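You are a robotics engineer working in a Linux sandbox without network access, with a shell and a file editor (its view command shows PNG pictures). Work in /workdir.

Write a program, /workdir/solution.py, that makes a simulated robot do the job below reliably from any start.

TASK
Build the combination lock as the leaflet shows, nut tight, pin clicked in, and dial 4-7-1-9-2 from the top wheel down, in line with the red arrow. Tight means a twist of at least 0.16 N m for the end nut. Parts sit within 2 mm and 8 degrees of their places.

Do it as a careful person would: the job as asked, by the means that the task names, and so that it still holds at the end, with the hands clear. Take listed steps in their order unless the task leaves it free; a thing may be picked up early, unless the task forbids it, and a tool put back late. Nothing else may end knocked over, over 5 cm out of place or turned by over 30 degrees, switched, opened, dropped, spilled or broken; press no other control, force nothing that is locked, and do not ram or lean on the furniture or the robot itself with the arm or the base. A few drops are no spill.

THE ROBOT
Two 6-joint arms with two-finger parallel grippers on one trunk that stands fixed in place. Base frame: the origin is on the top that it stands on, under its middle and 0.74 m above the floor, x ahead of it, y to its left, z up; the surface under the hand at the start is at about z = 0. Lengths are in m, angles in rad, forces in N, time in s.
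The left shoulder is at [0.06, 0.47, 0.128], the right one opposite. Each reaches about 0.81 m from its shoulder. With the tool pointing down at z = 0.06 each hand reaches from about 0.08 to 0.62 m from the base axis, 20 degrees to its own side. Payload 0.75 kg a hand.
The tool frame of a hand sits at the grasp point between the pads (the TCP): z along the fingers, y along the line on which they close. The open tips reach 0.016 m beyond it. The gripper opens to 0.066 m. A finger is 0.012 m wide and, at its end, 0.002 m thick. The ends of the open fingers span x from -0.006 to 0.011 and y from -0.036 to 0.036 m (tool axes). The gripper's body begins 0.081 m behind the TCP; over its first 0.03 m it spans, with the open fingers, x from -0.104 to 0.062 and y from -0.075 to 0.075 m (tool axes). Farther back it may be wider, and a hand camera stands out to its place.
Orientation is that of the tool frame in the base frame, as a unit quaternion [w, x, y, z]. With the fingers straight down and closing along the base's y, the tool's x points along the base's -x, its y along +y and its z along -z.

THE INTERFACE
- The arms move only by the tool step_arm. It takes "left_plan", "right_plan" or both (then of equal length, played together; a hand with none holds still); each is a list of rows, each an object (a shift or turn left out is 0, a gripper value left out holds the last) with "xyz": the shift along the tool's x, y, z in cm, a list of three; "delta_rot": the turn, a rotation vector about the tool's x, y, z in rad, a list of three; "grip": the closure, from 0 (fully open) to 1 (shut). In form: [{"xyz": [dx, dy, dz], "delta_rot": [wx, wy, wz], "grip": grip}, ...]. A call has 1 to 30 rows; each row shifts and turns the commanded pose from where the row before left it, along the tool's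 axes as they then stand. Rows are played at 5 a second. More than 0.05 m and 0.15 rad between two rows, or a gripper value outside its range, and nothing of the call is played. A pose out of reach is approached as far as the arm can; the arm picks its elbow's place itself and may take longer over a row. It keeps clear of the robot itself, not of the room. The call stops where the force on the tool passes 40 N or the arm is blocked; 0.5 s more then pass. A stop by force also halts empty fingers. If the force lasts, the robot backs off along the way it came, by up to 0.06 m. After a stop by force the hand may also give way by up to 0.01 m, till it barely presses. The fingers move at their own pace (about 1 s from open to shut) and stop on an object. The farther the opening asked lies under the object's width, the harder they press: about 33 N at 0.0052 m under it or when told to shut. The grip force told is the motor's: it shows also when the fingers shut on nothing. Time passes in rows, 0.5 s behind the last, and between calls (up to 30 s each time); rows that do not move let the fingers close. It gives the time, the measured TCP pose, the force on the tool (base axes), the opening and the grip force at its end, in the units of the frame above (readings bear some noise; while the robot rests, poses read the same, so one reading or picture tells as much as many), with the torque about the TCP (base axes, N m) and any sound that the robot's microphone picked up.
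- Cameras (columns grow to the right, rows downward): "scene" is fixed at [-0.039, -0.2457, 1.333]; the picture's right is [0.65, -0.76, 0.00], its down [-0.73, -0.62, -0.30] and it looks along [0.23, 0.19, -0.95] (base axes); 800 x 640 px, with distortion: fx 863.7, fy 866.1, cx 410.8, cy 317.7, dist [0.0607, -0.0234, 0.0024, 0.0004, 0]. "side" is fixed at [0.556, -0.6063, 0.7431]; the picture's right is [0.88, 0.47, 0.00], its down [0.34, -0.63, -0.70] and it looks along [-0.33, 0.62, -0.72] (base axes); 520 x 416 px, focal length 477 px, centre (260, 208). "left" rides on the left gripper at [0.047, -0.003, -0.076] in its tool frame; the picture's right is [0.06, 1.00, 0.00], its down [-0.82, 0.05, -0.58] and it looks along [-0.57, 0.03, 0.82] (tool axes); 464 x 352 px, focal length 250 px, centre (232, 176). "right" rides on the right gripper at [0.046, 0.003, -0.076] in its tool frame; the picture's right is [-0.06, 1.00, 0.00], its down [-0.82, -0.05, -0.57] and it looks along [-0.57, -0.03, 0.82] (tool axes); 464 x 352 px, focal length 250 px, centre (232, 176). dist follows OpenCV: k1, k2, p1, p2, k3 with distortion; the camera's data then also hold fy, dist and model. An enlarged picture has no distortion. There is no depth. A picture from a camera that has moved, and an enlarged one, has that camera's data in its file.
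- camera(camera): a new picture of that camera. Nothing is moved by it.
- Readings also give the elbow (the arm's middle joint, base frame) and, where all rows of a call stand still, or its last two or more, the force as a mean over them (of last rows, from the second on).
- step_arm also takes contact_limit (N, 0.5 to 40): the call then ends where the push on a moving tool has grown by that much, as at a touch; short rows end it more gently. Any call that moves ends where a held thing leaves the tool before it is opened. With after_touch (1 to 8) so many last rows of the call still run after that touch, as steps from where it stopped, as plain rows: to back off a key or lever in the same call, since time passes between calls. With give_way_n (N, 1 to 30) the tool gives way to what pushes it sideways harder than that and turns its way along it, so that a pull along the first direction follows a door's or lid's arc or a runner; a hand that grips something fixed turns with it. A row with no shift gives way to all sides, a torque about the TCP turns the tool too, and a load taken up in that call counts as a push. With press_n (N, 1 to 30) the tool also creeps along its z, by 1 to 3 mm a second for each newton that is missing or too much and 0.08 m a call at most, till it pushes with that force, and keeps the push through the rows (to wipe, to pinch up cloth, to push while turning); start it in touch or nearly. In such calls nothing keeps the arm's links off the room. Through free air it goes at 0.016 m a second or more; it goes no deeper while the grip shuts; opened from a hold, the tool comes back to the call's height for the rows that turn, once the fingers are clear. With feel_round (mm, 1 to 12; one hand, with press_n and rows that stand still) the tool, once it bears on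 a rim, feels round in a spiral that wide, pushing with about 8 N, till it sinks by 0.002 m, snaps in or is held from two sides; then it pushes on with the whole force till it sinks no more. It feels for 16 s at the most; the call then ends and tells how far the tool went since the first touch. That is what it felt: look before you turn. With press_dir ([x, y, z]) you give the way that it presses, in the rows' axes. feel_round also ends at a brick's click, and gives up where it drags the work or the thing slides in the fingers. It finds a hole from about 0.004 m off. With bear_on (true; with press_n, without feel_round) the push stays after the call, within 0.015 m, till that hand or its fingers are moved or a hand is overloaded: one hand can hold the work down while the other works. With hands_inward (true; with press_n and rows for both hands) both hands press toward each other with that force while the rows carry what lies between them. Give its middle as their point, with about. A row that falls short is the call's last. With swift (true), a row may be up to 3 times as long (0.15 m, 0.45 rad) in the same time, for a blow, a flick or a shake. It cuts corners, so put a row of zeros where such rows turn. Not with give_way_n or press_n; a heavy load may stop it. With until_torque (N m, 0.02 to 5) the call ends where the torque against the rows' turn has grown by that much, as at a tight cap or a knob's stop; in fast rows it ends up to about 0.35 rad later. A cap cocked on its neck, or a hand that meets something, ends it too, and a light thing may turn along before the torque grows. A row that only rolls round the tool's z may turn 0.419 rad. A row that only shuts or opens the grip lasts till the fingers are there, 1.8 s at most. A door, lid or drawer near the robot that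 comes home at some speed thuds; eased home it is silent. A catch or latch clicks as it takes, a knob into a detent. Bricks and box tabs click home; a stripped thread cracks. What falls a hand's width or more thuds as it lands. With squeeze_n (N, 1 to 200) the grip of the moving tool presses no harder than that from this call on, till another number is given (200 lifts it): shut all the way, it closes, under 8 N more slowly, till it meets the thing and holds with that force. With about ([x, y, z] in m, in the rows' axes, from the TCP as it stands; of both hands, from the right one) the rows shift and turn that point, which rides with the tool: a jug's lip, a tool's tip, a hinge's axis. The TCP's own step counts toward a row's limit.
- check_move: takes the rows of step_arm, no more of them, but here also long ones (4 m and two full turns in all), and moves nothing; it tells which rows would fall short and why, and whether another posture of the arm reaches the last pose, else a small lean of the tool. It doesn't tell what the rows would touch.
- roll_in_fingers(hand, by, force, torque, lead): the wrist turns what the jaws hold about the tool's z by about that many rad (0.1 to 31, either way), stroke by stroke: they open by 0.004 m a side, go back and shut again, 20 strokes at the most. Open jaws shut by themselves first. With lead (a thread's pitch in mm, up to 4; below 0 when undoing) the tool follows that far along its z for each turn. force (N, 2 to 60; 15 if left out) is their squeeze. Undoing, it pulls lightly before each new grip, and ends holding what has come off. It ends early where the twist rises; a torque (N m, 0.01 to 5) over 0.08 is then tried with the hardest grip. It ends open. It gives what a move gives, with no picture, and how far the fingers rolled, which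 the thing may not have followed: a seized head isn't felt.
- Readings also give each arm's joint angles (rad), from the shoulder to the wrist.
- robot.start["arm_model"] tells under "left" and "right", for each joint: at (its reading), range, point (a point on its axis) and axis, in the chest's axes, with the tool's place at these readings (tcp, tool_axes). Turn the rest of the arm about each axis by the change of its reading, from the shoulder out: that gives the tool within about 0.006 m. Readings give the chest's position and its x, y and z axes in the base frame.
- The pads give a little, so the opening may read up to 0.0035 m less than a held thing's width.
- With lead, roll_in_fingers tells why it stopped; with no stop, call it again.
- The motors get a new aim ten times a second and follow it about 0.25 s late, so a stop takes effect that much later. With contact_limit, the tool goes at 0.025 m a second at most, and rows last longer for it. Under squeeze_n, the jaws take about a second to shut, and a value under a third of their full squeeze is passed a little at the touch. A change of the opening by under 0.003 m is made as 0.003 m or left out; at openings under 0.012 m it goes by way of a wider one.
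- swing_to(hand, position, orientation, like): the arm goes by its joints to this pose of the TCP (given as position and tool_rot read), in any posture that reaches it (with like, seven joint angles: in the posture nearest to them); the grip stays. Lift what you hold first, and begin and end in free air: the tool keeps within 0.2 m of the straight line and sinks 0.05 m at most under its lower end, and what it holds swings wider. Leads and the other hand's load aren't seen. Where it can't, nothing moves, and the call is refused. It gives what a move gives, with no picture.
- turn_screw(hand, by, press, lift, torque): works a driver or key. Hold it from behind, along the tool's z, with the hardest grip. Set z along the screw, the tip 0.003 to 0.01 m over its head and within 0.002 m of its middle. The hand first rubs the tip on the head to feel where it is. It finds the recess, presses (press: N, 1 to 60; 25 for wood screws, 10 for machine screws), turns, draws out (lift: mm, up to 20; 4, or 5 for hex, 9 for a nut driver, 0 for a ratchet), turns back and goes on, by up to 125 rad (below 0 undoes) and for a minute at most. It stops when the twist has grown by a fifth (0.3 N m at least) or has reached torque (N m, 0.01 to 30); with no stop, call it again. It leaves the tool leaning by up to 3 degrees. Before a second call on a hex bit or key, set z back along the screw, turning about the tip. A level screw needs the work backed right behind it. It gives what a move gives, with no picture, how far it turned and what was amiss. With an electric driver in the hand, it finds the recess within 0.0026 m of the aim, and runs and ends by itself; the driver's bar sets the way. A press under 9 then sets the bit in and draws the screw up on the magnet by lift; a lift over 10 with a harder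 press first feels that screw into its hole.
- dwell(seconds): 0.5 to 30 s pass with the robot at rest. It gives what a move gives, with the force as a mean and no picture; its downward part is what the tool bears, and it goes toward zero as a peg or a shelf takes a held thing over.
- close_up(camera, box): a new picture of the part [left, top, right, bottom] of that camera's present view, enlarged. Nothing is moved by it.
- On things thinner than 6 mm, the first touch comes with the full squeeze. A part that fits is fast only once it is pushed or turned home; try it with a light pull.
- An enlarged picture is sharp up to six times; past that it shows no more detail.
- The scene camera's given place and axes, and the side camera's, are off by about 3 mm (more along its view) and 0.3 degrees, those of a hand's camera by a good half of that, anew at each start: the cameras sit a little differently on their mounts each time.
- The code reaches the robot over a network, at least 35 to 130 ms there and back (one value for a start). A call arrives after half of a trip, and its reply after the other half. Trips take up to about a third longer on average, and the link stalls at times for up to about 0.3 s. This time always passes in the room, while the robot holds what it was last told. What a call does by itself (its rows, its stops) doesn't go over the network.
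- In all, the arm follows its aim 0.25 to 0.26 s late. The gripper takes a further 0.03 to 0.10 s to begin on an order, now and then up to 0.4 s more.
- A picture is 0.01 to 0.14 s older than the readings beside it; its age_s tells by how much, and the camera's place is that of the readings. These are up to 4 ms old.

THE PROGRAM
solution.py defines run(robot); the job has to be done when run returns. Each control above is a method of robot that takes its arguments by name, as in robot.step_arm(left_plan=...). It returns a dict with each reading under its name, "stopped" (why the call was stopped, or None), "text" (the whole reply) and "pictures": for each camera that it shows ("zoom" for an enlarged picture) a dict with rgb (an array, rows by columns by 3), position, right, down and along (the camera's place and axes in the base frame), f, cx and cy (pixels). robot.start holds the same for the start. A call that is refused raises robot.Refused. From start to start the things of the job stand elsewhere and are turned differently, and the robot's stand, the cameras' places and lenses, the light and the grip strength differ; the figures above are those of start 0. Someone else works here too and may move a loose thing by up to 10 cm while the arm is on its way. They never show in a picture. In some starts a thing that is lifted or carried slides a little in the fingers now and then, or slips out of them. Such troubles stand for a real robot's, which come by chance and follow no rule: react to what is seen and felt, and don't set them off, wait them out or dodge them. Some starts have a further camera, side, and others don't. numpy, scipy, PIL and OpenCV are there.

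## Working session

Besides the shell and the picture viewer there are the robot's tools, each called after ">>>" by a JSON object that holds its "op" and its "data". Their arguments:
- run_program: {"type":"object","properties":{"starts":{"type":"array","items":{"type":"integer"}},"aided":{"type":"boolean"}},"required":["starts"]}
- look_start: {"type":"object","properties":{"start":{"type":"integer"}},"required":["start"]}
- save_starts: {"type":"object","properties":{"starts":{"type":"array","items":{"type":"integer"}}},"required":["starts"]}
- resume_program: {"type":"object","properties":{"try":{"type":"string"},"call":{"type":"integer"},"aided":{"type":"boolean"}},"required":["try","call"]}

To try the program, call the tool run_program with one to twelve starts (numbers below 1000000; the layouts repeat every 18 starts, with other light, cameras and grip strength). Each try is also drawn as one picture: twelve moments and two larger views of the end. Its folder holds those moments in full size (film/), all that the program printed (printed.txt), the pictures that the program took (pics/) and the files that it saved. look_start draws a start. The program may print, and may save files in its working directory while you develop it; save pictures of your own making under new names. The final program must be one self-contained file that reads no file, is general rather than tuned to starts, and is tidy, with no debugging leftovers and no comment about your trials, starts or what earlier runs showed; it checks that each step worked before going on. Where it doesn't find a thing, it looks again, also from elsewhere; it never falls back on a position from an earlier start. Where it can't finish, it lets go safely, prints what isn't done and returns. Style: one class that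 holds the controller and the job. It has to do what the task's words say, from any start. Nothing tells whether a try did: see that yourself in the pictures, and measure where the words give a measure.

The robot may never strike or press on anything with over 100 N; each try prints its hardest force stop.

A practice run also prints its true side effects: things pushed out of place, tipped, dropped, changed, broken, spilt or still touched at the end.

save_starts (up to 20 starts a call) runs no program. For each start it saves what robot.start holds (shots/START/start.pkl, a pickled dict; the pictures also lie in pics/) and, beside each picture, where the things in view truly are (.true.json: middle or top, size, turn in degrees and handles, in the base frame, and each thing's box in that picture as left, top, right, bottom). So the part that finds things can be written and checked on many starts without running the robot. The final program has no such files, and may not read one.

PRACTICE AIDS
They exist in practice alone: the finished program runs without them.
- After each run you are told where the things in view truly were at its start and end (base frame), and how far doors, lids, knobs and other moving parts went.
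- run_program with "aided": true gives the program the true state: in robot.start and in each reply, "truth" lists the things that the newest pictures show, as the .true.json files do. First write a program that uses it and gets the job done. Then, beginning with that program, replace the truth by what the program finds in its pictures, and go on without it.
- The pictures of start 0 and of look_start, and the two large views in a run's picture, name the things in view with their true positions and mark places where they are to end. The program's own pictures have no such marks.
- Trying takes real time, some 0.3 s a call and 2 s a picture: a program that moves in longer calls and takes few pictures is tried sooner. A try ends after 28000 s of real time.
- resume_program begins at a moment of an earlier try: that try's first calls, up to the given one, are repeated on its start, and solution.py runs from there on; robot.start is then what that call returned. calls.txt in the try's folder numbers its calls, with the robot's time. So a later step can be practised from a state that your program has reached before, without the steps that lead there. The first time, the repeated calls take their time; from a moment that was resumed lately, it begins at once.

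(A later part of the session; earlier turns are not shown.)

>>> {"op": "run_program", "data": {"starts": [4,16], "aided": true}}

```text
start 4: the program ran to its end; ended at 396 s after 334 calls; force stops 0; side effects: none; picture: runs/013_start4/film.png
truly, at the start (base frame, m): wheel hub middle [0.403, 0.111, 0.006], turned -137.0 degrees; number wheel middle [0.152, -0.312, 0.004], turned -2.0 degrees; wheel hub middle [0.175, 0.171, 0.006], turned -12.0 degrees; number wheel middle [0.16, -0.076, 0.004], turned -41.0 degrees; wheel hub middle [0.163, -0.01, 0.006], turned 149.0 degrees; number wheel middle [0.311, -0.312, 0.004], turned 5.0 degrees; wheel hub middle [0.232, 0.01, 0.006], turned -111.0 degrees; number wheel middle [0.341, -0.126, 0.004], turned 61.0 degrees; wheel hub middle [0.38, -0.033, 0.006], turned -100.0 degrees; number wheel middle [0.273, -0.447, 0.004], turned -103.0 degrees; thrust collar middle [0.332, 0.021, 0.004], turned -18.0 degrees; end nut middle [0.2, 0.101, 0.005], turned 166.0 degrees; locking pin middle [0.245, -0.182, 0.044], turned -95.0 degrees; combination lock body middle [0.268, -0.08, 0.063], turned -90.0 degrees; pin stand middle [0.245, -0.182, 0.017], turned -95.0 degrees; combination lock leaflet middle [0.553, -0.098, 0.133], turned -90.0 degrees
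truly, at the end (base frame, m): wheel hub middle [0.403, 0.111, 0.006], turned -137.0 degrees; number wheel middle [0.152, -0.312, 0.004], turned -2.0 degrees; wheel hub middle [0.175, 0.171, 0.006], turned -12.0 degrees; number wheel middle [0.16, -0.076, 0.004], turned -41.0 degrees; wheel hub middle [0.269, -0.08, 0.048], turned 92.0 degrees; number wheel middle [0.27, -0.08, 0.048], turned 18.0 degrees; wheel hub middle [0.232, 0.01, 0.006], turned -111.0 degrees; number wheel middle [0.341, -0.126, 0.004], turned 61.0 degrees; wheel hub middle [0.38, -0.033, 0.006], turned -100.0 degrees; number wheel middle [0.273, -0.447, 0.004], turned -103.0 degrees; thrust collar middle [0.332, 0.021, 0.004], turned -18.0 degrees; end nut middle [0.2, 0.101, 0.005], turned 166.0 degrees; locking pin middle [0.245, -0.182, 0.044], turned -95.0 degrees; combination lock body middle [0.267, -0.08, 0.063], turned -90.0 degrees; pin stand middle [0.245, -0.182, 0.017], turned -95.0 degrees; combination lock leaflet middle [0.553, -0.098, 0.133], turned -90.0 degrees

start 16: the program ran to its end; ended at 33 s after 23 calls; force stops 0; side effects: none; picture: runs/013_start16/film.png
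truly, at the start (base frame, m): wheel hub middle [0.262, 0.233, 0.006], turned -128.0 degrees; number wheel middle [0.176, -0.371, 0.004], turned -63.0 degrees; wheel hub middle [0.398, 0.083, 0.006], turned 39.0 degrees; number wheel middle [0.174, -0.113, 0.004], turned -154.0 degrees; wheel hub middle [0.135, -0.017, 0.006], turned 35.0 degrees; number wheel middle [0.182, -0.222, 0.004], turned 52.0 degrees; wheel hub middle [0.335, 0.31, 0.006], turned -122.0 degrees; number wheel middle [0.299, -0.197, 0.004], turned 55.0 degrees; wheel hub middle [0.374, -0.174, 0.006], turned 39.0 degrees; number wheel middle [0.317, 0.026, 0.004], turned 59.0 degrees; thrust collar middle [0.208, -0.032, 0.004], turned -21.0 degrees; end nut middle [0.328, 0.184, 0.005], turned -63.0 degrees; locking pin middle [0.314, -0.31, 0.044], turned -107.0 degrees; combination lock body middle [0.318, -0.08, 0.063], turned -90.0 degrees; pin stand middle [0.314, -0.31, 0.017], turned -107.0 degrees; combination lock leaflet middle [0.571, -0.084, 0.133], turned -90.0 degrees
truly, at the end (base frame, m): wheel hub middle [0.262, 0.233, 0.006], turned -128.0 degrees; number wheel middle [0.176, -0.371, 0.004], turned -63.0 degrees; wheel hub middle [0.398, 0.083, 0.006], turned 39.0 degrees; number wheel middle [0.174, -0.113, 0.004], turned -154.0 degrees; wheel hub middle [0.135, -0.017, 0.006], turned 35.0 degrees; number wheel middle [0.182, -0.222, 0.004], turned 52.0 degrees; wheel hub middle [0.335, 0.31, 0.006], turned -122.0 degrees; number wheel middle [0.299, -0.197, 0.004], turned 55.0 degrees; wheel hub middle [0.42, -0.107, 0.006], turned 39.0 degrees; number wheel middle [0.317, 0.026, 0.004], turned 59.0 degrees; thrust collar middle [0.208, -0.032, 0.004], turned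 -21.0 degrees; end nut middle [0.328, 0.184, 0.005], turned -63.0 degrees; locking pin middle [0.314, -0.31, 0.044], turned -107.0 degrees; combination lock body middle [0.318, -0.08, 0.063], turned -90.0 degrees; pin stand middle [0.314, -0.31, 0.017], turned -107.0 degrees; combination lock leaflet middle [0.571, -0.084, 0.133], turned -90.0 degrees
```

```bash
cd /workdir; grep -h -e PROBE -e '!!' -e TRUE -e Error -e "real time" runs/013_start*/log.txt | cut -c1-230
```

```text
  32.8 c023  real time 27.248880624771118
  51.4 c038  PROBE rim 115 off (0, 0) before [-0.3 -0.4  0.6] after [-0.1  0.7  0.6] left 7.6 F [ 1.7  3.6 -0.4] | wiggle -> [-0.6 -0.6 -1.9] F [-1.2 -4.3 -0.2] t 5.0
  62.3 c048  PROBE rim 115 off (1, 0) before [0.8 0.4 0.3] after [ 1.3 -0.6 -1. ] left 6.0 F [1.7 4.2 0.5] | wiggle -> [-0.   1.1 -1.5] F [-1.8 -2.9 -0.1] t 5.0
  73.2 c063  PROBE rim 115 off (-1, 0) before [-1.3  0.4 -0.6] after [-0.4 -0.9 -5.9] left 1.1 F [1.7 2.  0.2]
  83.7 c072  PROBE rim 115 off (1.7, 0) before [ 1.8 -0.  -1.1] after [ 1.8 -0.  -1. ] left 6.0 F [ 1.5  1.6 -1.3] | wiggle -> [ 1.6  1.6 -1. ] F [ 0.1 -1.5  1.2] t 5.0
  98.0 c086  PROBE rim 115 off (-1.7, 0) before [-1.3 -0.3  1.4] after [-1.2  0.8  1.4] left 8.4 F [-1.2 -1.9 -1.2] | wiggle -> [-1.9  1.8 -0.3] F [-0.3 -1.6 -0.1] t 5.0
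 108.3 c095  PROBE rim 115 off (2.5, 0) before [2.8 0.3 0.7] after [2.8 0.3 0.7] left 7.7 F [3.2 4.  1.3] | wiggle -> [ 2.2  0.5 -0.9] F [-1.4 -4.1  0.1] t 5.0
 118.6 c104  PROBE rim 115 off (-2.5, 0) before [-2.8  0.2 -0.3] after [-0.8  0.7 -1.5] left 5.5 F [3.3 6.9 4.1] | wiggle -> [-2.  -0.8 -4.5] F [-0.4 -3.4 -0.2] t 5.0
 133.6 c119  PROBE rim 115 off (0, 2) before [-0.4  1.6  0.4] after [-0.1  1.9 -1. ] left 6.0 F [ 0.6 -0.3 -1.6] | wiggle -> [ 0.7  2.1 -2.7] F [-2.8 -5.5 -0.6] t 5.0
 145.7 c130  PROBE rim 115 off (0, -2) before [ 0.  -1.5  2.4] after [-0.7 -2.7  2.6] left 9.6 F [-1.5 -1.2 -2.1] | wiggle -> [ 0.6 -2.3  0.5] F [-0.7 -2.1  0.7] t 5.0
 168.9 c139     !! step_arm {'the right tool went since the first touch': [0.0, 0.0004, 0.0]}
 168.9 c139  PROBE rim 115 off (2.5, 0) before [2.5 0.5 2.1] after [2.5 0.5 2.1] left 9.1 F [2.6 4.9 0.9] | feel -> [ 3.1  2.  -1.1] F [ 0.1  0.6 12.2] t 17.8
 178.2 c152  PROBE rim 115 off (-2.5, 0) before [-4.2  1.2 -6.8] after [-4.2  1.2 -6.8] left 0.2 F [ 1.7  1.2 -0.5]
 188.5 c166  PROBE rim 115 off (0, 0) before [-0.8  0.4  0.7] after [-0.6 -1.  -7. ] left -0.0 F [-4.1 -7.2 -2. ]
 219.1 c189     TRUE wheel hub [0.269, -0.08, 0.048] 91.0 0 [0.042, 0.053]
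 219.1 c189     TRUE combination lock body [0.268, -0.08, 0.063] -90.0 0 [0.01, 0.115]
 250.3 c217  PROBE rim 53 off (0, 0) before [ 0.5  0.2 -0.9] after [-0.   0.6 -0.8] left 6.2 F [1.5 3.1 0. ] | wiggle -> [ 0.3 -0.9 -4.4] F [-4.1 -4.7 -0.1] t 5.0
 262.3 c228  PROBE rim 53 off (1, 0) before [ 0.8 -0.   0.3] after [ 1.4 -0.6  0.4] left 7.4 F [2.5 3.1 0.1] | wiggle -> [-2.3 -1.9 -3.2] F [-0.6 -3.1  1. ] t 5.0
 272.5 c237  PROBE rim 53 off (-1, 0) before [-1.  -0.1  0.9] after [-1.  -0.1  0.9] left 7.9 F [0.6 0.2 0.3] | wiggle -> [-1.5 -1.  -0.9] F [-4.1 -8.1 -0.8] t 5.0
 282.3 c245  PROBE rim 53 off (1.7, 0) before [ 1.8  0.1 -1. ] after [ 2.3  0.6 -2.5] left 4.5 F [3.5 6.  6.3] | wiggle -> [ 3.1  1.3 -2.5] F [-1.5 -2.1  1.7] t 5.0
 292.7 c254  PROBE rim 53 off (-1.7, 0) before [-1.6  0.4  0.8] after [-0.9  0.  -2.3] left 4.7 F [ 2.5  1.9 -0.8] | wiggle -> [-0.1 -0.5 -3.4] F [-0.1  0.1  1.3] t 5.0
 303.9 c264  PROBE rim 53 off (2.5, 0) before [ 2.2  0.3 -0.5] after [ 2.2 -0.  -2.1] left 4.9 F [ 0.5  2.8 -1. ] | wiggle -> [-0.2 -1.4 -4.7] F [-2.1 -0.6  0.6] t 5.0
 308.6 c271  PROBE rim 53 off (-2.5, 0) before [-2.6  0.5 -0.3] after [-1.3  0.2 -6.5] left 0.5 F [2.6 4.8 1. ]
 317.3 c278  PROBE rim 53 off (0, 2) before [-0.3  2.3  0.1] after [0.7 1.6 0.2] left 7.2 F [ 3.   3.3 -0.8] | wiggle -> [-1.9  1.9 -2. ] F [-1.6 -5.   0.3] t 5.0
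 328.5 c288  PROBE rim 53 off (0, -2) before [-0.4 -1.8  1.3] after [ 0.1 -2.3  1.3] left 8.3 F [1.  1.7 0.1] | wiggle -> [-0.5 -2.  -0.4] F [-1.9 -2.7  0.2] t 5.0
 351.2 c296     !! step_arm {'the right tool went since the first touch': [-0.0011, 0.001, -0.0058]}
 351.2 c296  PROBE rim 53 off (2.5, 0) before [2.6 0.5 0.7] after [ 3.  -1.2  0.6] left 7.6 F [ 0.3  0.8 -0.8] | feel -> [ 2.   2.6 -8.5] F [-6.6 -8.8 10.2] t 18.0
 359.3 c307  PROBE rim 53 off (-2.5, 0) before [-2.7  0.4 -2.1] after [-2.  -0.1 -4.9] left 2.1 F [1.  2.  0.2]
 371.0 c318  PROBE rim 53 off (0, 0) before [-0.1 -0.5  0.2] after [0.7 1.  0.6] left 7.6 F [ 1.3  2.  -1.8] | wiggle -> [ 2.5  1.  -0.7] F [ 0.2 -1.   1. ] t 5.0
 395.8 c334     TRUE wheel hub [0.269, -0.08, 0.048] 92.0 0 [0.042, 0.053]
 395.8 c334     TRUE number wheel [0.27, -0.08, 0.048] 18.0 0 [0.044, 0.053]
 395.8 c334     TRUE combination lock body [0.267, -0.08, 0.063] -90.0 0 [0.01, 0.115]
 395.8 c334  real time 577.7721197605133
```

```bash
cd /workdir; grep -v -e plan_grasp -e "settle right" -e "lower right" runs/013_start4/log.txt | awk '$1>37 && $1<109' | cut -c1-150 | grep -v -e sight_ -e "settle ->"
```

```text
  38.2 c028   steer -> True z 63.5 miss [ 0.7  0.8  4.7  0.4 -0.3  0.1] sag [ -1 -15  -4  19  -3  -6] F [-0.4  1.1 -4.8] gap 21.1
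  38.2 c029  pick -> True 
  42.5 c031  travel -> True z 152.3 miss [ 2.2 -2.1 -3.  -0.6 -0.1 -0.4] sag [ -6 -12  -1  16  -2  -4] F [-1.3 -0.6  2.3] gap 21.1
  43.8 c034   steer -> True z 143.8 miss [-0.1 -1.   0.8 -0.1 -0.3  0.5] sag [ -6 -14   1  15  -4  -8] F [5.5 8.9 1.4] gap 21.1
  44.8 c035   steer -> True z 135.0 miss [ 0.3  0.4  0.8 -0.3  0.   0.4] sag [ -6 -14  -3  15   0  -8] F [3.  5.5 1.8] gap 21.1
  44.8 c035  lower -> 0.0006 
  45.6 c036   steer -> True z 134.9 miss [ 0.5  1.  -2.9 -0.  -0.   0.4] sag [ -6 -14  -3  15  -3  -8] F [-2.3 -2.2 -2. ] gap 21.1
  46.4 c037   steer -> True z 135.0 miss [ 0.1 -0.7 -3.1 -0.5  0.   0.4] sag [ -6 -14  -3  14  -2  -8] F [ 1.7  3.6 -0.4] gap 21.1
  46.4 c037  lower -> 0.0076 
  51.4 c038  PROBE rim 115 off (0, 0) before [-0.3 -0.4  0.6] after [-0.1  0.7  0.6] left 7.6 F [ 1.7  3.6 -0.4] | wiggle -> [-0.6 -0.6 -1.9] F [-1.2 
  52.2 c039  steer -> True z 138.5 miss [ 1.2  1.3  3.8  0.7 -0.7  0. ] sag [ -6 -14 -10  15   3  -8] F [-0.6 -0.7 -3.4] gap 21.1
  53.3 c042   steer -> True z 136.7 miss [-1.6  0.3 -2.3  0.1  0.1  0.3] sag [ -5 -13  -6  14  -2  -7] F [5.4 8.3 1. ] gap 21.1
  54.1 c043   steer -> True z 135.5 miss [-0.3 -0.8 -1.2 -0.4 -0.2  0.4] sag [ -5 -13  -4  14  -2  -7] F [2.5 5.2 0.6] gap 21.1
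  54.9 c044   steer -> True z 134.6 miss [ 0.2 -0.4 -0.3 -0.3 -0.3  0.3] sag [ -5 -13  -4  14   1  -7] F [ 0.1  2.8 -1.1] gap 21.1
  54.9 c044  lower -> 0.0003 
  55.7 c045   steer -> True z 133.3 miss [ 0.  -1.5 -1.6 -0.7 -0.1  0.3] sag [ -5 -13  -1  12   0  -7] F [3.2 6.5 5.2] gap 21.1
  56.5 c046   steer -> True z 133.5 miss [-1.  -0.6 -3.2 -0.5  0.1  0.3] sag [ -5 -13  -1  14   3  -7] F [4.7 8.1 1.9] gap 21.1
  57.3 c047   steer -> True z 133.3 miss [-0.3  0.6 -2.9 -0.1  0.   0.3] sag [ -5 -13  -1  15   2  -7] F [1.7 4.2 0.5] gap 21.1
  57.3 c047  lower -> 0.0060 
  62.3 c048  PROBE rim 115 off (1, 0) before [0.8 0.4 0.3] after [ 1.3 -0.6 -1. ] left 6.0 F [1.7 4.2 0.5] | wiggle -> [-0.   1.1 -1.5] F [-1.8 -2.9 -
  63.1 c049  steer -> True z 140.1 miss [ 1.   0.8  2.2  0.7 -0.5 -0.2] sag [ -5 -13  -7  13   2  -5] F [-1.1 -2.4 -2.5] gap 21.1
  64.4 c052   steer -> True z 135.2 miss [-0.7 -0.3 -1.   0.2 -0.1  0.8] sag [ -5 -13  -5  15   0  -5] F [2.1 5.4 1.3] gap 21.1
  65.2 c053   steer -> True z 133.8 miss [-0.8 -0.6  0.4  0.  -0.   0.5] sag [ -5 -13  -6  15   3  -9] F [2.5 6.6 1. ] gap 21.1
  65.2 c053  lower -> -0.0004 
  66.0 c054   steer -> True z 133.6 miss [ 0.3 -0.7  0.3 -0.  -0.3  0.5] sag [ -5 -13  -6  15   4  -9] F [ 1.2  3.6 -0.5] gap 21.1
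  66.8 c055   steer -> True z 133.7 miss [-0.2  1.1 -0.1  0.5 -0.2  0.4] sag [ -5 -13  -6  15   3  -9] F [-0.8 -0.9 -0.6] gap 21.1
  67.6 c056   steer -> True z 133.6 miss [-0.6 -0.2  0.1  0.1 -0.1  0.4] sag [ -5 -13  -6  16   3  -9] F [ 1.1  2.  -0.8] gap 21.1
  68.4 c057   steer -> True z 133.6 miss [-0.8 -0.7 -0.1  0.  -0.   0.4] sag [ -5 -13  -6  17   5  -9] F [2.5 5.8 0.9] gap 21.1
  69.2 c058   steer -> True z 133.4 miss [ 1.2  1.   0.2  0.4 -0.6  0.4] sag [ -5 -13  -6  15   2  -9] F [-1.1 -1.6 -2.4] gap 21.1
  70.0 c059   steer -> True z 133.6 miss [ 0.3 -0.4 -0.1 -0.  -0.3  0.5] sag [ -5 -13  -6  14   3  -9] F [2.7 6.1 0.4] gap 21.1
  70.8 c060   steer -> True z 130.2 miss [ 0.2 -0.1  0.4 -0.1 -0.3  0.5] sag [ -5 -13  -7  13   4  -9] F [4.4 7.1 1.2] gap 21.1
  71.6 c061   steer -> True z 128.4 miss [-0.1 -0.6 -1.2 -0.3 -0.2  0.4] sag [ -5 -13  -4  14   2  -9] F [2.9 5.5 1.5] gap 21.1
  72.4 c062   steer -> True z 128.4 miss [ 0.4  0.4 -1.2 -0.1 -0.2  0.4] sag [ -5 -13  -4  13   1  -9] F [-0.8  0.2 -2. ] gap 21.1
  73.2 c063   steer -> True z 128.3 miss [-0.6  0.9 -1.1 -0.   0.1  0.4] sag [ -5 -13  -4  15   1  -9] F [1.7 2.  0.2] gap 21.1
  73.2 c063  lower -> 0.0011 
  73.2 c063  PROBE rim 115 off (-1, 0) before [-1.3  0.4 -0.6] after [-0.4 -0.9 -5.9] left 1.1 F [1.7 2.  0.2]
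  74.0 c064  steer -> True z 141.8 miss [-0.1 -0.   0.4  0.4 -0.2 -0. ] sag [ -5 -13  -5  14   2  -8] F [-2.7 -4.2 -2.7] gap 21.1
  75.3 c067   steer -> True z 133.7 miss [-0.7  0.1  1.2 -0.4  0.3  0.2] sag [ -4 -13  -6  15   2  -8] F [3.4 6.3 1.5] gap 21.1
  75.3 c067  lower -> -0.0008 
  76.3 c068   steer -> True z 133.6 miss [-0.4  0.7  0.1 -0.1  0.2  0.2] sag [ -4 -13  -6  16   1  -8] F [-1.8 -0.8 -2. ] gap 21.1
  77.1 c069   steer -> True z 133.4 miss [-0.1  0.   0.2 -0.3  0.1  0.2] sag [ -4 -13  -6  16   2  -8] F [ 0.7  1.4 -0.9] gap 21.1
  77.9 c070   steer -> True z 133.5 miss [-0.1  0.  -3.1 -0.3  0.1  0.2] sag [ -4 -13  -6  16   2  -8] F [ 0.3  2.2 -0.6] gap 21.1
  78.7 c071   steer -> True z 133.5 miss [-0.1  0.  -3.  -0.3  0.1  0.2] sag [ -4 -13  -6  16   2  -8] F [ 1.5  1.6 -1.3] gap 21.1
  78.7 c071  lower -> 0.0060 
  83.7 c072  PROBE rim 115 off (1.7, 0) before [ 1.8 -0.  -1.1] after [ 1.8 -0.  -1. ] left 6.0 F [ 1.5  1.6 -1.3] | wiggle -> [ 1.6  1.6 -1. ] F [ 0.
  84.5 c073  steer -> True z 141.5 miss [ 0.7  0.7  1.  -0.2 -0.5 -0.1] sag [ -4 -13  -8  16   1  -7] F [ 1.3  1.  -3.4] gap 21.1
  85.8 c076   steer -> True z 135.9 miss [-1.  -0.  -1.5 -0.3  0.4  0.3] sag [ -4 -13  -5  16  -2  -8] F [3.3 5.3 2.1] gap 21.1
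  86.6 c077   steer -> True z 135.8 miss [ 0.6 -0.1 -1.5 -0.3  0.   0.2] sag [ -4 -13  -5  15  -2  -8] F [-1.1 -2.1 -1.7] gap 21.1
  87.4 c078   steer -> True z 136.1 miss [-0.1 -1.3 -1.7 -0.7  0.2  0.4] sag [ -4 -13  -5  14   2  -8] F [ 2.7  5.2 -0.1] gap 21.1
  87.4 c078  lower -> 0.0017 
  88.2 c079   steer -> True z 136.0 miss [ 0.  -1.   0.1 -0.6  0.2  0.4] sag [ -4 -13  -5  13   4  -8] F [ 0.7  0.6 -1.1] gap 21.1
  89.0 c080   steer -> True z 136.1 miss [ 0.   1.5 -0.1  0.1  0.2  0.3] sag [ -4 -13  -5  14   0  -8] F [-1.6 -3.2 -2.2] gap 21.1
  89.8 c081   steer -> True z 135.7 miss [ 0.3  0.8  0.3 -0.1  0.1  0.2] sag [ -4 -13  -5  15  -1  -8] F [-0.3  0.8 -0.4] gap 21.1
  90.6 c082   steer -> True z 135.7 miss [ 0.6 -0.3  0.  -0.4 -0.   0.2] sag [ -4 -13  -5  14  -2  -8] F [-1.1  0.6  0.1] gap 21.1
  91.4 c083   steer -> True z 135.8 miss [-0.4  0.3 -0.1 -0.3  0.3  0.3] sag [ -4 -13  -5  15  -2  -8] F [ 1.   1.9 -0.4] gap 21.1
  92.2 c084   steer -> True z 135.8 miss [-0.6 -0.7 -3.  -0.5  0.2  0.2] sag [ -4 -13  -5  14   0  -8] F [ 0.4  1.3 -1.4] gap 21.1
  93.0 c085   steer -> True z 135.8 miss [-0.5 -0.8 -3.  -0.5  0.2  0.4] sag [ -4 -13  -5  15   2  -8] F [-1.2 -1.9 -1.2] gap 21.1
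  93.0 c085  lower -> 0.0084 
  98.0 c086  PROBE rim 115 off (-1.7, 0) before [-1.3 -0.3  1.4] after [-1.2  0.8  1.4] left 8.4 F [-1.2 -1.9 -1.2] | wiggle -> [-1.9  1.8 -0.3] F [-0
  98.8 c087  steer -> True z 142.1 miss [0.3 0.4 0.3 0.6 0.1 0.1] sag [ -4 -13  -5  15  -1  -8] F [-2.  -3.9 -2.9] gap 21.1
 100.1 c090   steer -> True z 135.4 miss [ 0.  -0.6 -0.9 -0.4  0.4 -0.2] sag [ -5 -13  -4  15  -2  -7] F [2.5 4.6 1.9] gap 21.1
 100.9 c091   steer -> True z 134.9 miss [-0.4 -0.5 -0.7 -0.4  0.2 -0.2] sag [ -5 -13  -4  14   0  -7] F [ 0.5  1.7 -1. ] gap 21.1
 100.9 c091  lower -> 0.0007 
 101.7 c092   steer -> True z 134.9 miss [-0.3 -0.3 -0.  -0.4  0.2 -0.2] sag [ -5 -13  -4  14   2  -7] F [1.1 5.4 0.9] gap 21.1
 102.5 c093   steer -> True z 134.9 miss [-0.3 -0.3 -3.  -0.4  0.2 -0.2] sag [ -5 -13  -4  15   3  -7] F [2.6 4.  1.4] gap 21.1
 103.3 c094   steer -> True z 134.9 miss [-0.3 -0.3 -3.  -0.4  0.2 -0.2] sag [ -5 -13  -4  15   4  -7] F [3.2 4.  1.3] gap 21.1
 103.3 c094  lower -> 0.0077 
 108.3 c095  PROBE rim 115 off (2.5, 0) before [2.8 0.3 0.7] after [2.8 0.3 0.7] left 7.7 F [3.2 4.  1.3] | wiggle -> [ 2.2  0.5 -0.9] F [-1.4 -4.1  0
```

```bash
cd /workdir && ls && wc -l src/*.py && cat src/10_vis.py
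```

```text
an1.py
an2.py
base.py
build.sh
cal1.py
cal2.py
cal3.py
cal4.py
cal5.py
dbg.py
dev_common.py
e2.py
e3.py
e4.py
e5.py
mont.py
pics
plot.py
pnp0.py
runs
shots
solution.py
src
start0
t1.py
t2.py
t3.py
v
vis.py
  259 src/10_vis.py
  213 src/20_things.py
  466 src/40_class.py
  938 total
import cv2
import numpy as np
from types import SimpleNamespace as Record
from scipy.spatial.transform import Rotation

MM = 1e-3
X_AXIS, Y_AXIS, Z_AXIS = np.eye(3)


# ---------------------------------------------------------------- poses (4 x 4 matrices)

def turn(vector):
    return cv2.Rodrigues(np.asarray(vector, float))[0]


def turn_vector(matrix):
    return Rotation.from_matrix(matrix).as_rotvec()


def pose(position=(0, 0, 0), axes=None):
    result = np.eye(4)
    result[:3, 3] = position
    if axes is not None:
        result[:3, :3] = axes
    return result


def upright(position, yaw=0.0):
    return pose(position, turn([0, 0, yaw]))


def invert(frame):
    return pose(-frame[:3, :3].T @ frame[:3, 3], frame[:3, :3].T)


def carry(frame, points):
    return np.asarray(points) @ frame[:3, :3].T + frame[:3, 3]


def nudge(frame, step):
    """Shifts a frame and turns it about its own origin, both along the parent's axes."""
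    return pose(frame[:3, 3] + step[:3], turn(step[3:]) @ frame[:3, :3])


def offset(goal, frame):
    """The nudge that takes frame to goal."""
    return np.r_[goal[:3, 3] - frame[:3, 3], turn_vector(goal[:3, :3] @ frame[:3, :3].T)]


def yaw_of(frame):
    return np.arctan2(frame[1, 0] - frame[0, 1], frame[0, 0] + frame[1, 1])


def wrap(angle, period=2 * np.pi):
    return (angle + period / 2) % period - period / 2


def unit(vectors):
    return vectors / (np.linalg.norm(vectors, axis=-1, keepdims=True) + 1e-12)


# ---------------------------------------------------------------- pictures

def make_view(picture):
    axes = np.array([picture["right"], picture["down"], picture["along"]], float).T
    rgb = np.asarray(picture["rgb"])
    return Record(rgb=rgb, frame=pose(picture["position"], Rotation.from_matrix(axes).as_matrix()),
                  focal=np.array([picture["f"], picture.get("fy", picture["f"])], float),
                  centre=np.array([picture["cx"], picture["cy"]], float) - 0.5,
                  dist=picture.get("dist"), size=np.array(rgb.shape[1::-1]),
                  tone=cv2.GaussianBlur(np.sqrt(rgb.astype(np.float32) + 4), (0, 0), 0.8),
                  free=np.ones(rgb.shape[:2], np.uint8))


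def project(view, points):
    local = (np.asarray(points) - view.frame[:3, 3]) @ view.frame[:3, :3]
    xy = local[..., :2] / np.maximum(local[..., 2:], 1e-3)
    if view.dist is not None:
        k1, k2, p1, p2, k3 = view.dist
        x, y = xy[..., 0], xy[..., 1]
        rr = np.minimum(x * x + y * y, 1.0)
        gain = 1 + rr * (k1 + rr * (k2 + rr * k3))
        xy = np.stack([x * gain + 2 * p1 * x * y + p2 * (rr + 2 * x * x),
                       y * gain + p1 * (rr + 2 * y * y) + 2 * p2 * x * y], -1)
    return xy * view.focal + view.centre


def sample(image, pixels):
    grid = np.asarray(pixels, np.float32)
    flat = grid.reshape(len(grid), -1, 2)
    values = cv2.remap(image, flat, None, cv2.INTER_LINEAR, borderMode=cv2.BORDER_REPLICATE)
    return values.reshape(grid.shape[:-1] + image.shape[2:])


def in_sight(view, pixels, margin=2):
    inside = np.all((pixels > margin) & (pixels < view.size - 1 - margin), axis=-1)
    cells = np.clip(np.round(pixels).astype(int), 0, view.size - 1)
    return inside & (view.free[cells[..., 1], cells[..., 0]] > 0)


# ---------------------------------------------------------------- edge models
# A shape has curves (rows of point and tangent) and solids that hide them; sizes are given in mm.

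def circle(radius, z, count=48, start=0.0, end=2 * np.pi):
    angle = start + (np.arange(count) + 0.5) * (end - start) / count
    c, s, zero = np.cos(angle), np.sin(angle), np.zeros(count)
    return np.c_[radius * c * MM, radius * s * MM, zero + z * MM, -s, c, zero]


def line(a, b, count=10):
    a, b = np.array(a, float), np.array(b, float)
    share = (np.arange(count)[:, None] + 0.5) / count
    return np.c_[(a + (b - a) * share) * MM, np.tile(unit(b - a), (count, 1))]


def rectangle(half_x, half_y, z, count=10):
    corners = [(half_x, half_y, z), (-half_x, half_y, z), (-half_x, -half_y, z), (half_x, -half_y, z)]
    return np.vstack([line(corners[i - 1], corners[i], count) for i in range(4)])


def double_d(radius, half_flat, z, count=14):
    """Outline of a round with flats that face +x and -x."""
    y, angle = np.sqrt(radius ** 2 - half_flat ** 2) - 0.7, np.arccos(half_flat / radius) + 0.1
    return np.vstack([line((half_flat, -y, z), (half_flat, y, z), count),
                      line((-half_flat, -y, z), (-half_flat, y, z), count),
                      circle(radius, z, count, angle, np.pi - angle),
                      circle(radius, z, count, -angle, angle - np.pi)])


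def flanks(eye, radius, z0, z1, count=6):
    """The two outline edges of an upright cylinder seen from eye."""
    bearing, distance = np.arctan2(eye[1], eye[0]), np.hypot(eye[0], eye[1]) / MM
    if distance < 1.3 * radius:
        return np.zeros((0, 6))
    half = np.arccos(radius / distance)
    spots = [(radius * np.cos(a), radius * np.sin(a)) for a in (bearing - half, bearing + half)]
    return np.vstack([line((*xy, z0), (*xy, z1), count) for xy in spots])


def tube(inner, outer, z0, z1):
    def holds(x, y, z):
        rr = x * x + y * y
        return (rr >= inner ** 2) & (rr < outer ** 2) & (z > z0) & (z < z1)
    return holds


def block(half_x, half_y, z0, z1):
    return lambda x, y, z: (abs(x) < half_x) & (abs(y) < half_y) & (z > z0) & (z < z1)


RAY_STEPS = np.r_[np.geomspace(0.5, 12, 14), np.arange(15, 125, 4)]


def unhidden(curves, solids, eye):
    rays = curves[:, None, :3] / MM + unit(eye - curves[:, :3])[:, None] * RAY_STEPS[:, None]
    hidden = np.zeros(len(curves), bool)
    for solid in solids:
        hidden |= solid(rays[..., 0], rays[..., 1], rays[..., 2]).any(1)
    return ~hidden


def outline(view, shape, frame):
    """A shape's visible edge points: where they lie on it, their pixels and their normals."""
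    eye = carry(invert(frame), view.frame[:3, 3])
    curves, solids = shape(eye)
    curves = curves[unhidden(curves, solids, eye)]
    pixels = project(view, carry(frame, curves[:, :3]))
    along = unit(project(view, carry(frame, curves[:, :3] + 1e-4 * curves[:, 3:])) - pixels)
    return curves[:, :3], pixels, along[:, ::-1] * [1, -1]


def find_edges(view, pixels, normals, width):
    """The nearest strong edge along each normal: its offset in pixels and its strength."""
    steps = np.arange(-width - 1, width + 1.01, 0.5)
    grid = (pixels[:, None, None] + normals[:, None, None] * steps[:, None, None]
            + (normals[:, ::-1] * [1, -1])[:, None, None] * np.array([-1.5, 0, 1.5])[:, None])
    profile = sample(view.tone, grid).mean(2)
    slope = np.linalg.norm(profile[:, 2:] - profile[:, :-2], axis=2)
    before, here, after = slope[:, :-2], slope[:, 1:-1], slope[:, 2:]
    peaks = np.where((here >= before) & (here > after), here, 0)
    best = np.argmax(np.sqrt(peaks) * np.exp(-0.5 * (steps[2:-2] / width) ** 2), 1)
    rows = np.arange(len(pixels))
    a, b, c = before[rows, best], here[rows, best], after[rows, best]
    shift = np.clip(0.5 * (a - c) / np.minimum(a - 2 * b + c, -1e-6), -0.5, 0.5)
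    return steps[2:-2][best] + 0.5 * shift, peaks[rows, best]


def pixel_jacobian(view, points, origin, normals):
    """Change of each edge's offset, in pixels, with a nudge about origin."""
    local = (points - view.frame[:3, 3]) @ view.frame[:3, :3]
    scaled = normals * view.focal / local[:, 2:]
    pull = np.c_[scaled, -np.sum(scaled * local[:, :2], 1) / local[:, 2]] @ view.frame[:3, :3].T
    return np.c_[pull, np.cross(points - origin, pull)]


def fit_shape(views, shape, start, spread, prior=None, widths=(7, 5, 4, 3, 2.5, 2, 2)):
    """Fits a shape's pose to the edges in views; spread is the prior's deviation or covariance."""
    prior = start if prior is None else prior
    spread = np.asarray(spread, float)
    stiffness = np.diag(spread ** -2) if spread.ndim == 1 else np.linalg.inv(spread)
    frame = start
    for width in widths:
        rows, misses, weights = [np.zeros((0, 6))], [[]], [[]]
        for view in views:
            points, pixels, normals = outline(view, shape, frame)
            seen = in_sight(view, pixels)
            if seen.any():
                miss, strength = find_edges(view, pixels[seen], normals[seen], width)
                rows.append(pixel_jacobian(view, carry(frame, points[seen]), frame[:3, 3], normals[seen]))
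                misses.append(miss)
                weights.append(np.clip((strength - 0.1) / 0.3, 0, 1))
        rows, misses, weights = np.vstack(rows), np.concatenate(misses), np.concatenate(weights)
        step, pull = np.zeros(6), offset(prior, frame)
        for _ in range(4):
            trust = weights / (1 + ((misses - rows @ step) / (0.3 * width)) ** 2) ** 2
            information = rows.T @ (rows * trust[:, None]) + stiffness
            step = np.linalg.solve(information, rows.T @ (trust * misses) + stiffness @ pull)
        frame = nudge(frame, step)
    agree = weights * (abs(misses - rows @ step) < 1.2)
    return Record(frame=frame, covariance=np.linalg.inv(information), count=len(misses),
                  support=agree.sum() / max(len(misses), 20))


def edge_field(view, shrink):
    """Edge strength across each of twelve directions, in a picture made smaller by shrink."""
    small = cv2.resize(view.tone, None, fx=1 / shrink, fy=1 / shrink, interpolation=cv2.INTER_AREA)
    free = cv2.resize(view.free, small.shape[1::-1], interpolation=cv2.INTER_NEAREST)
    gx, gy = (cv2.Sobel(small, cv2.CV_32F, *order, scale=1 / 8) for order in ((1, 0), (0, 1)))
    xx, xy, yy = (gx * gx).sum(2), (gx * gy).sum(2), (gy * gy).sum(2)
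    strength = np.sqrt(xx + yy)
    direction = np.arctan2(2 * xy, xx - yy)
    level = strength ** 2 / (strength ** 2 + 0.25 ** 2) * free
    return [cv2.GaussianBlur(level * (np.exp(5 * (np.cos(direction - np.pi * k / 6) - 1)) - 0.18),
                             (0, 0), 0.8).astype(np.float32) for k in range(12)]


def search_shape(view, shape, frames, reach, shrink=2):
    """Slides each candidate pose across the picture by up to reach (m); returns the best and its score."""
    field = edge_field(view, shrink)
    depth = carry(invert(view.frame), frames[0][:3, 3])[2]
    span = int(np.clip(reach / depth * view.focal[0] / shrink, 2, 120))
    padded = [np.pad(layer, 2 * span + 1) for layer in field]
    best_score, best = -1.0, frames[0]
    for frame in frames:
        _, pixels, normals = outline(view, shape, frame)
        cells = np.round((pixels + 0.5) / shrink - 0.5).astype(int) + span + 1
        layers = np.round(np.arctan2(normals[:, 1], normals[:, 0]) / (np.pi / 12)).astype(int) % 12
        usable = np.all((cells >= 0) & (cells < np.array(padded[0].shape[::-1]) - 2 * span), 1)
        total = np.zeros((2 * span + 1,) * 2, np.float32)
        for (x, y), layer in zip(cells[usable], layers[usable]):
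            total += padded[layer][y:y + 2 * span + 1, x:x + 2 * span + 1]
        y, x = np.unravel_index(total.argmax(), total.shape)
        score = total[y, x] / max(len(cells), 1)
        if score > best_score:
            local = carry(invert(view.frame), frame[:3, 3])
            shift = np.r_[(np.array([x, y]) - span) * shrink / view.focal * local[2], 0]
            swing = view.frame[:3, :3] @ np.cross(unit(local), unit(local + shift))
            best_score, best = score, nudge(frame, np.r_[view.frame[:3, :3] @ shift, swing])
    return best, best_score
```

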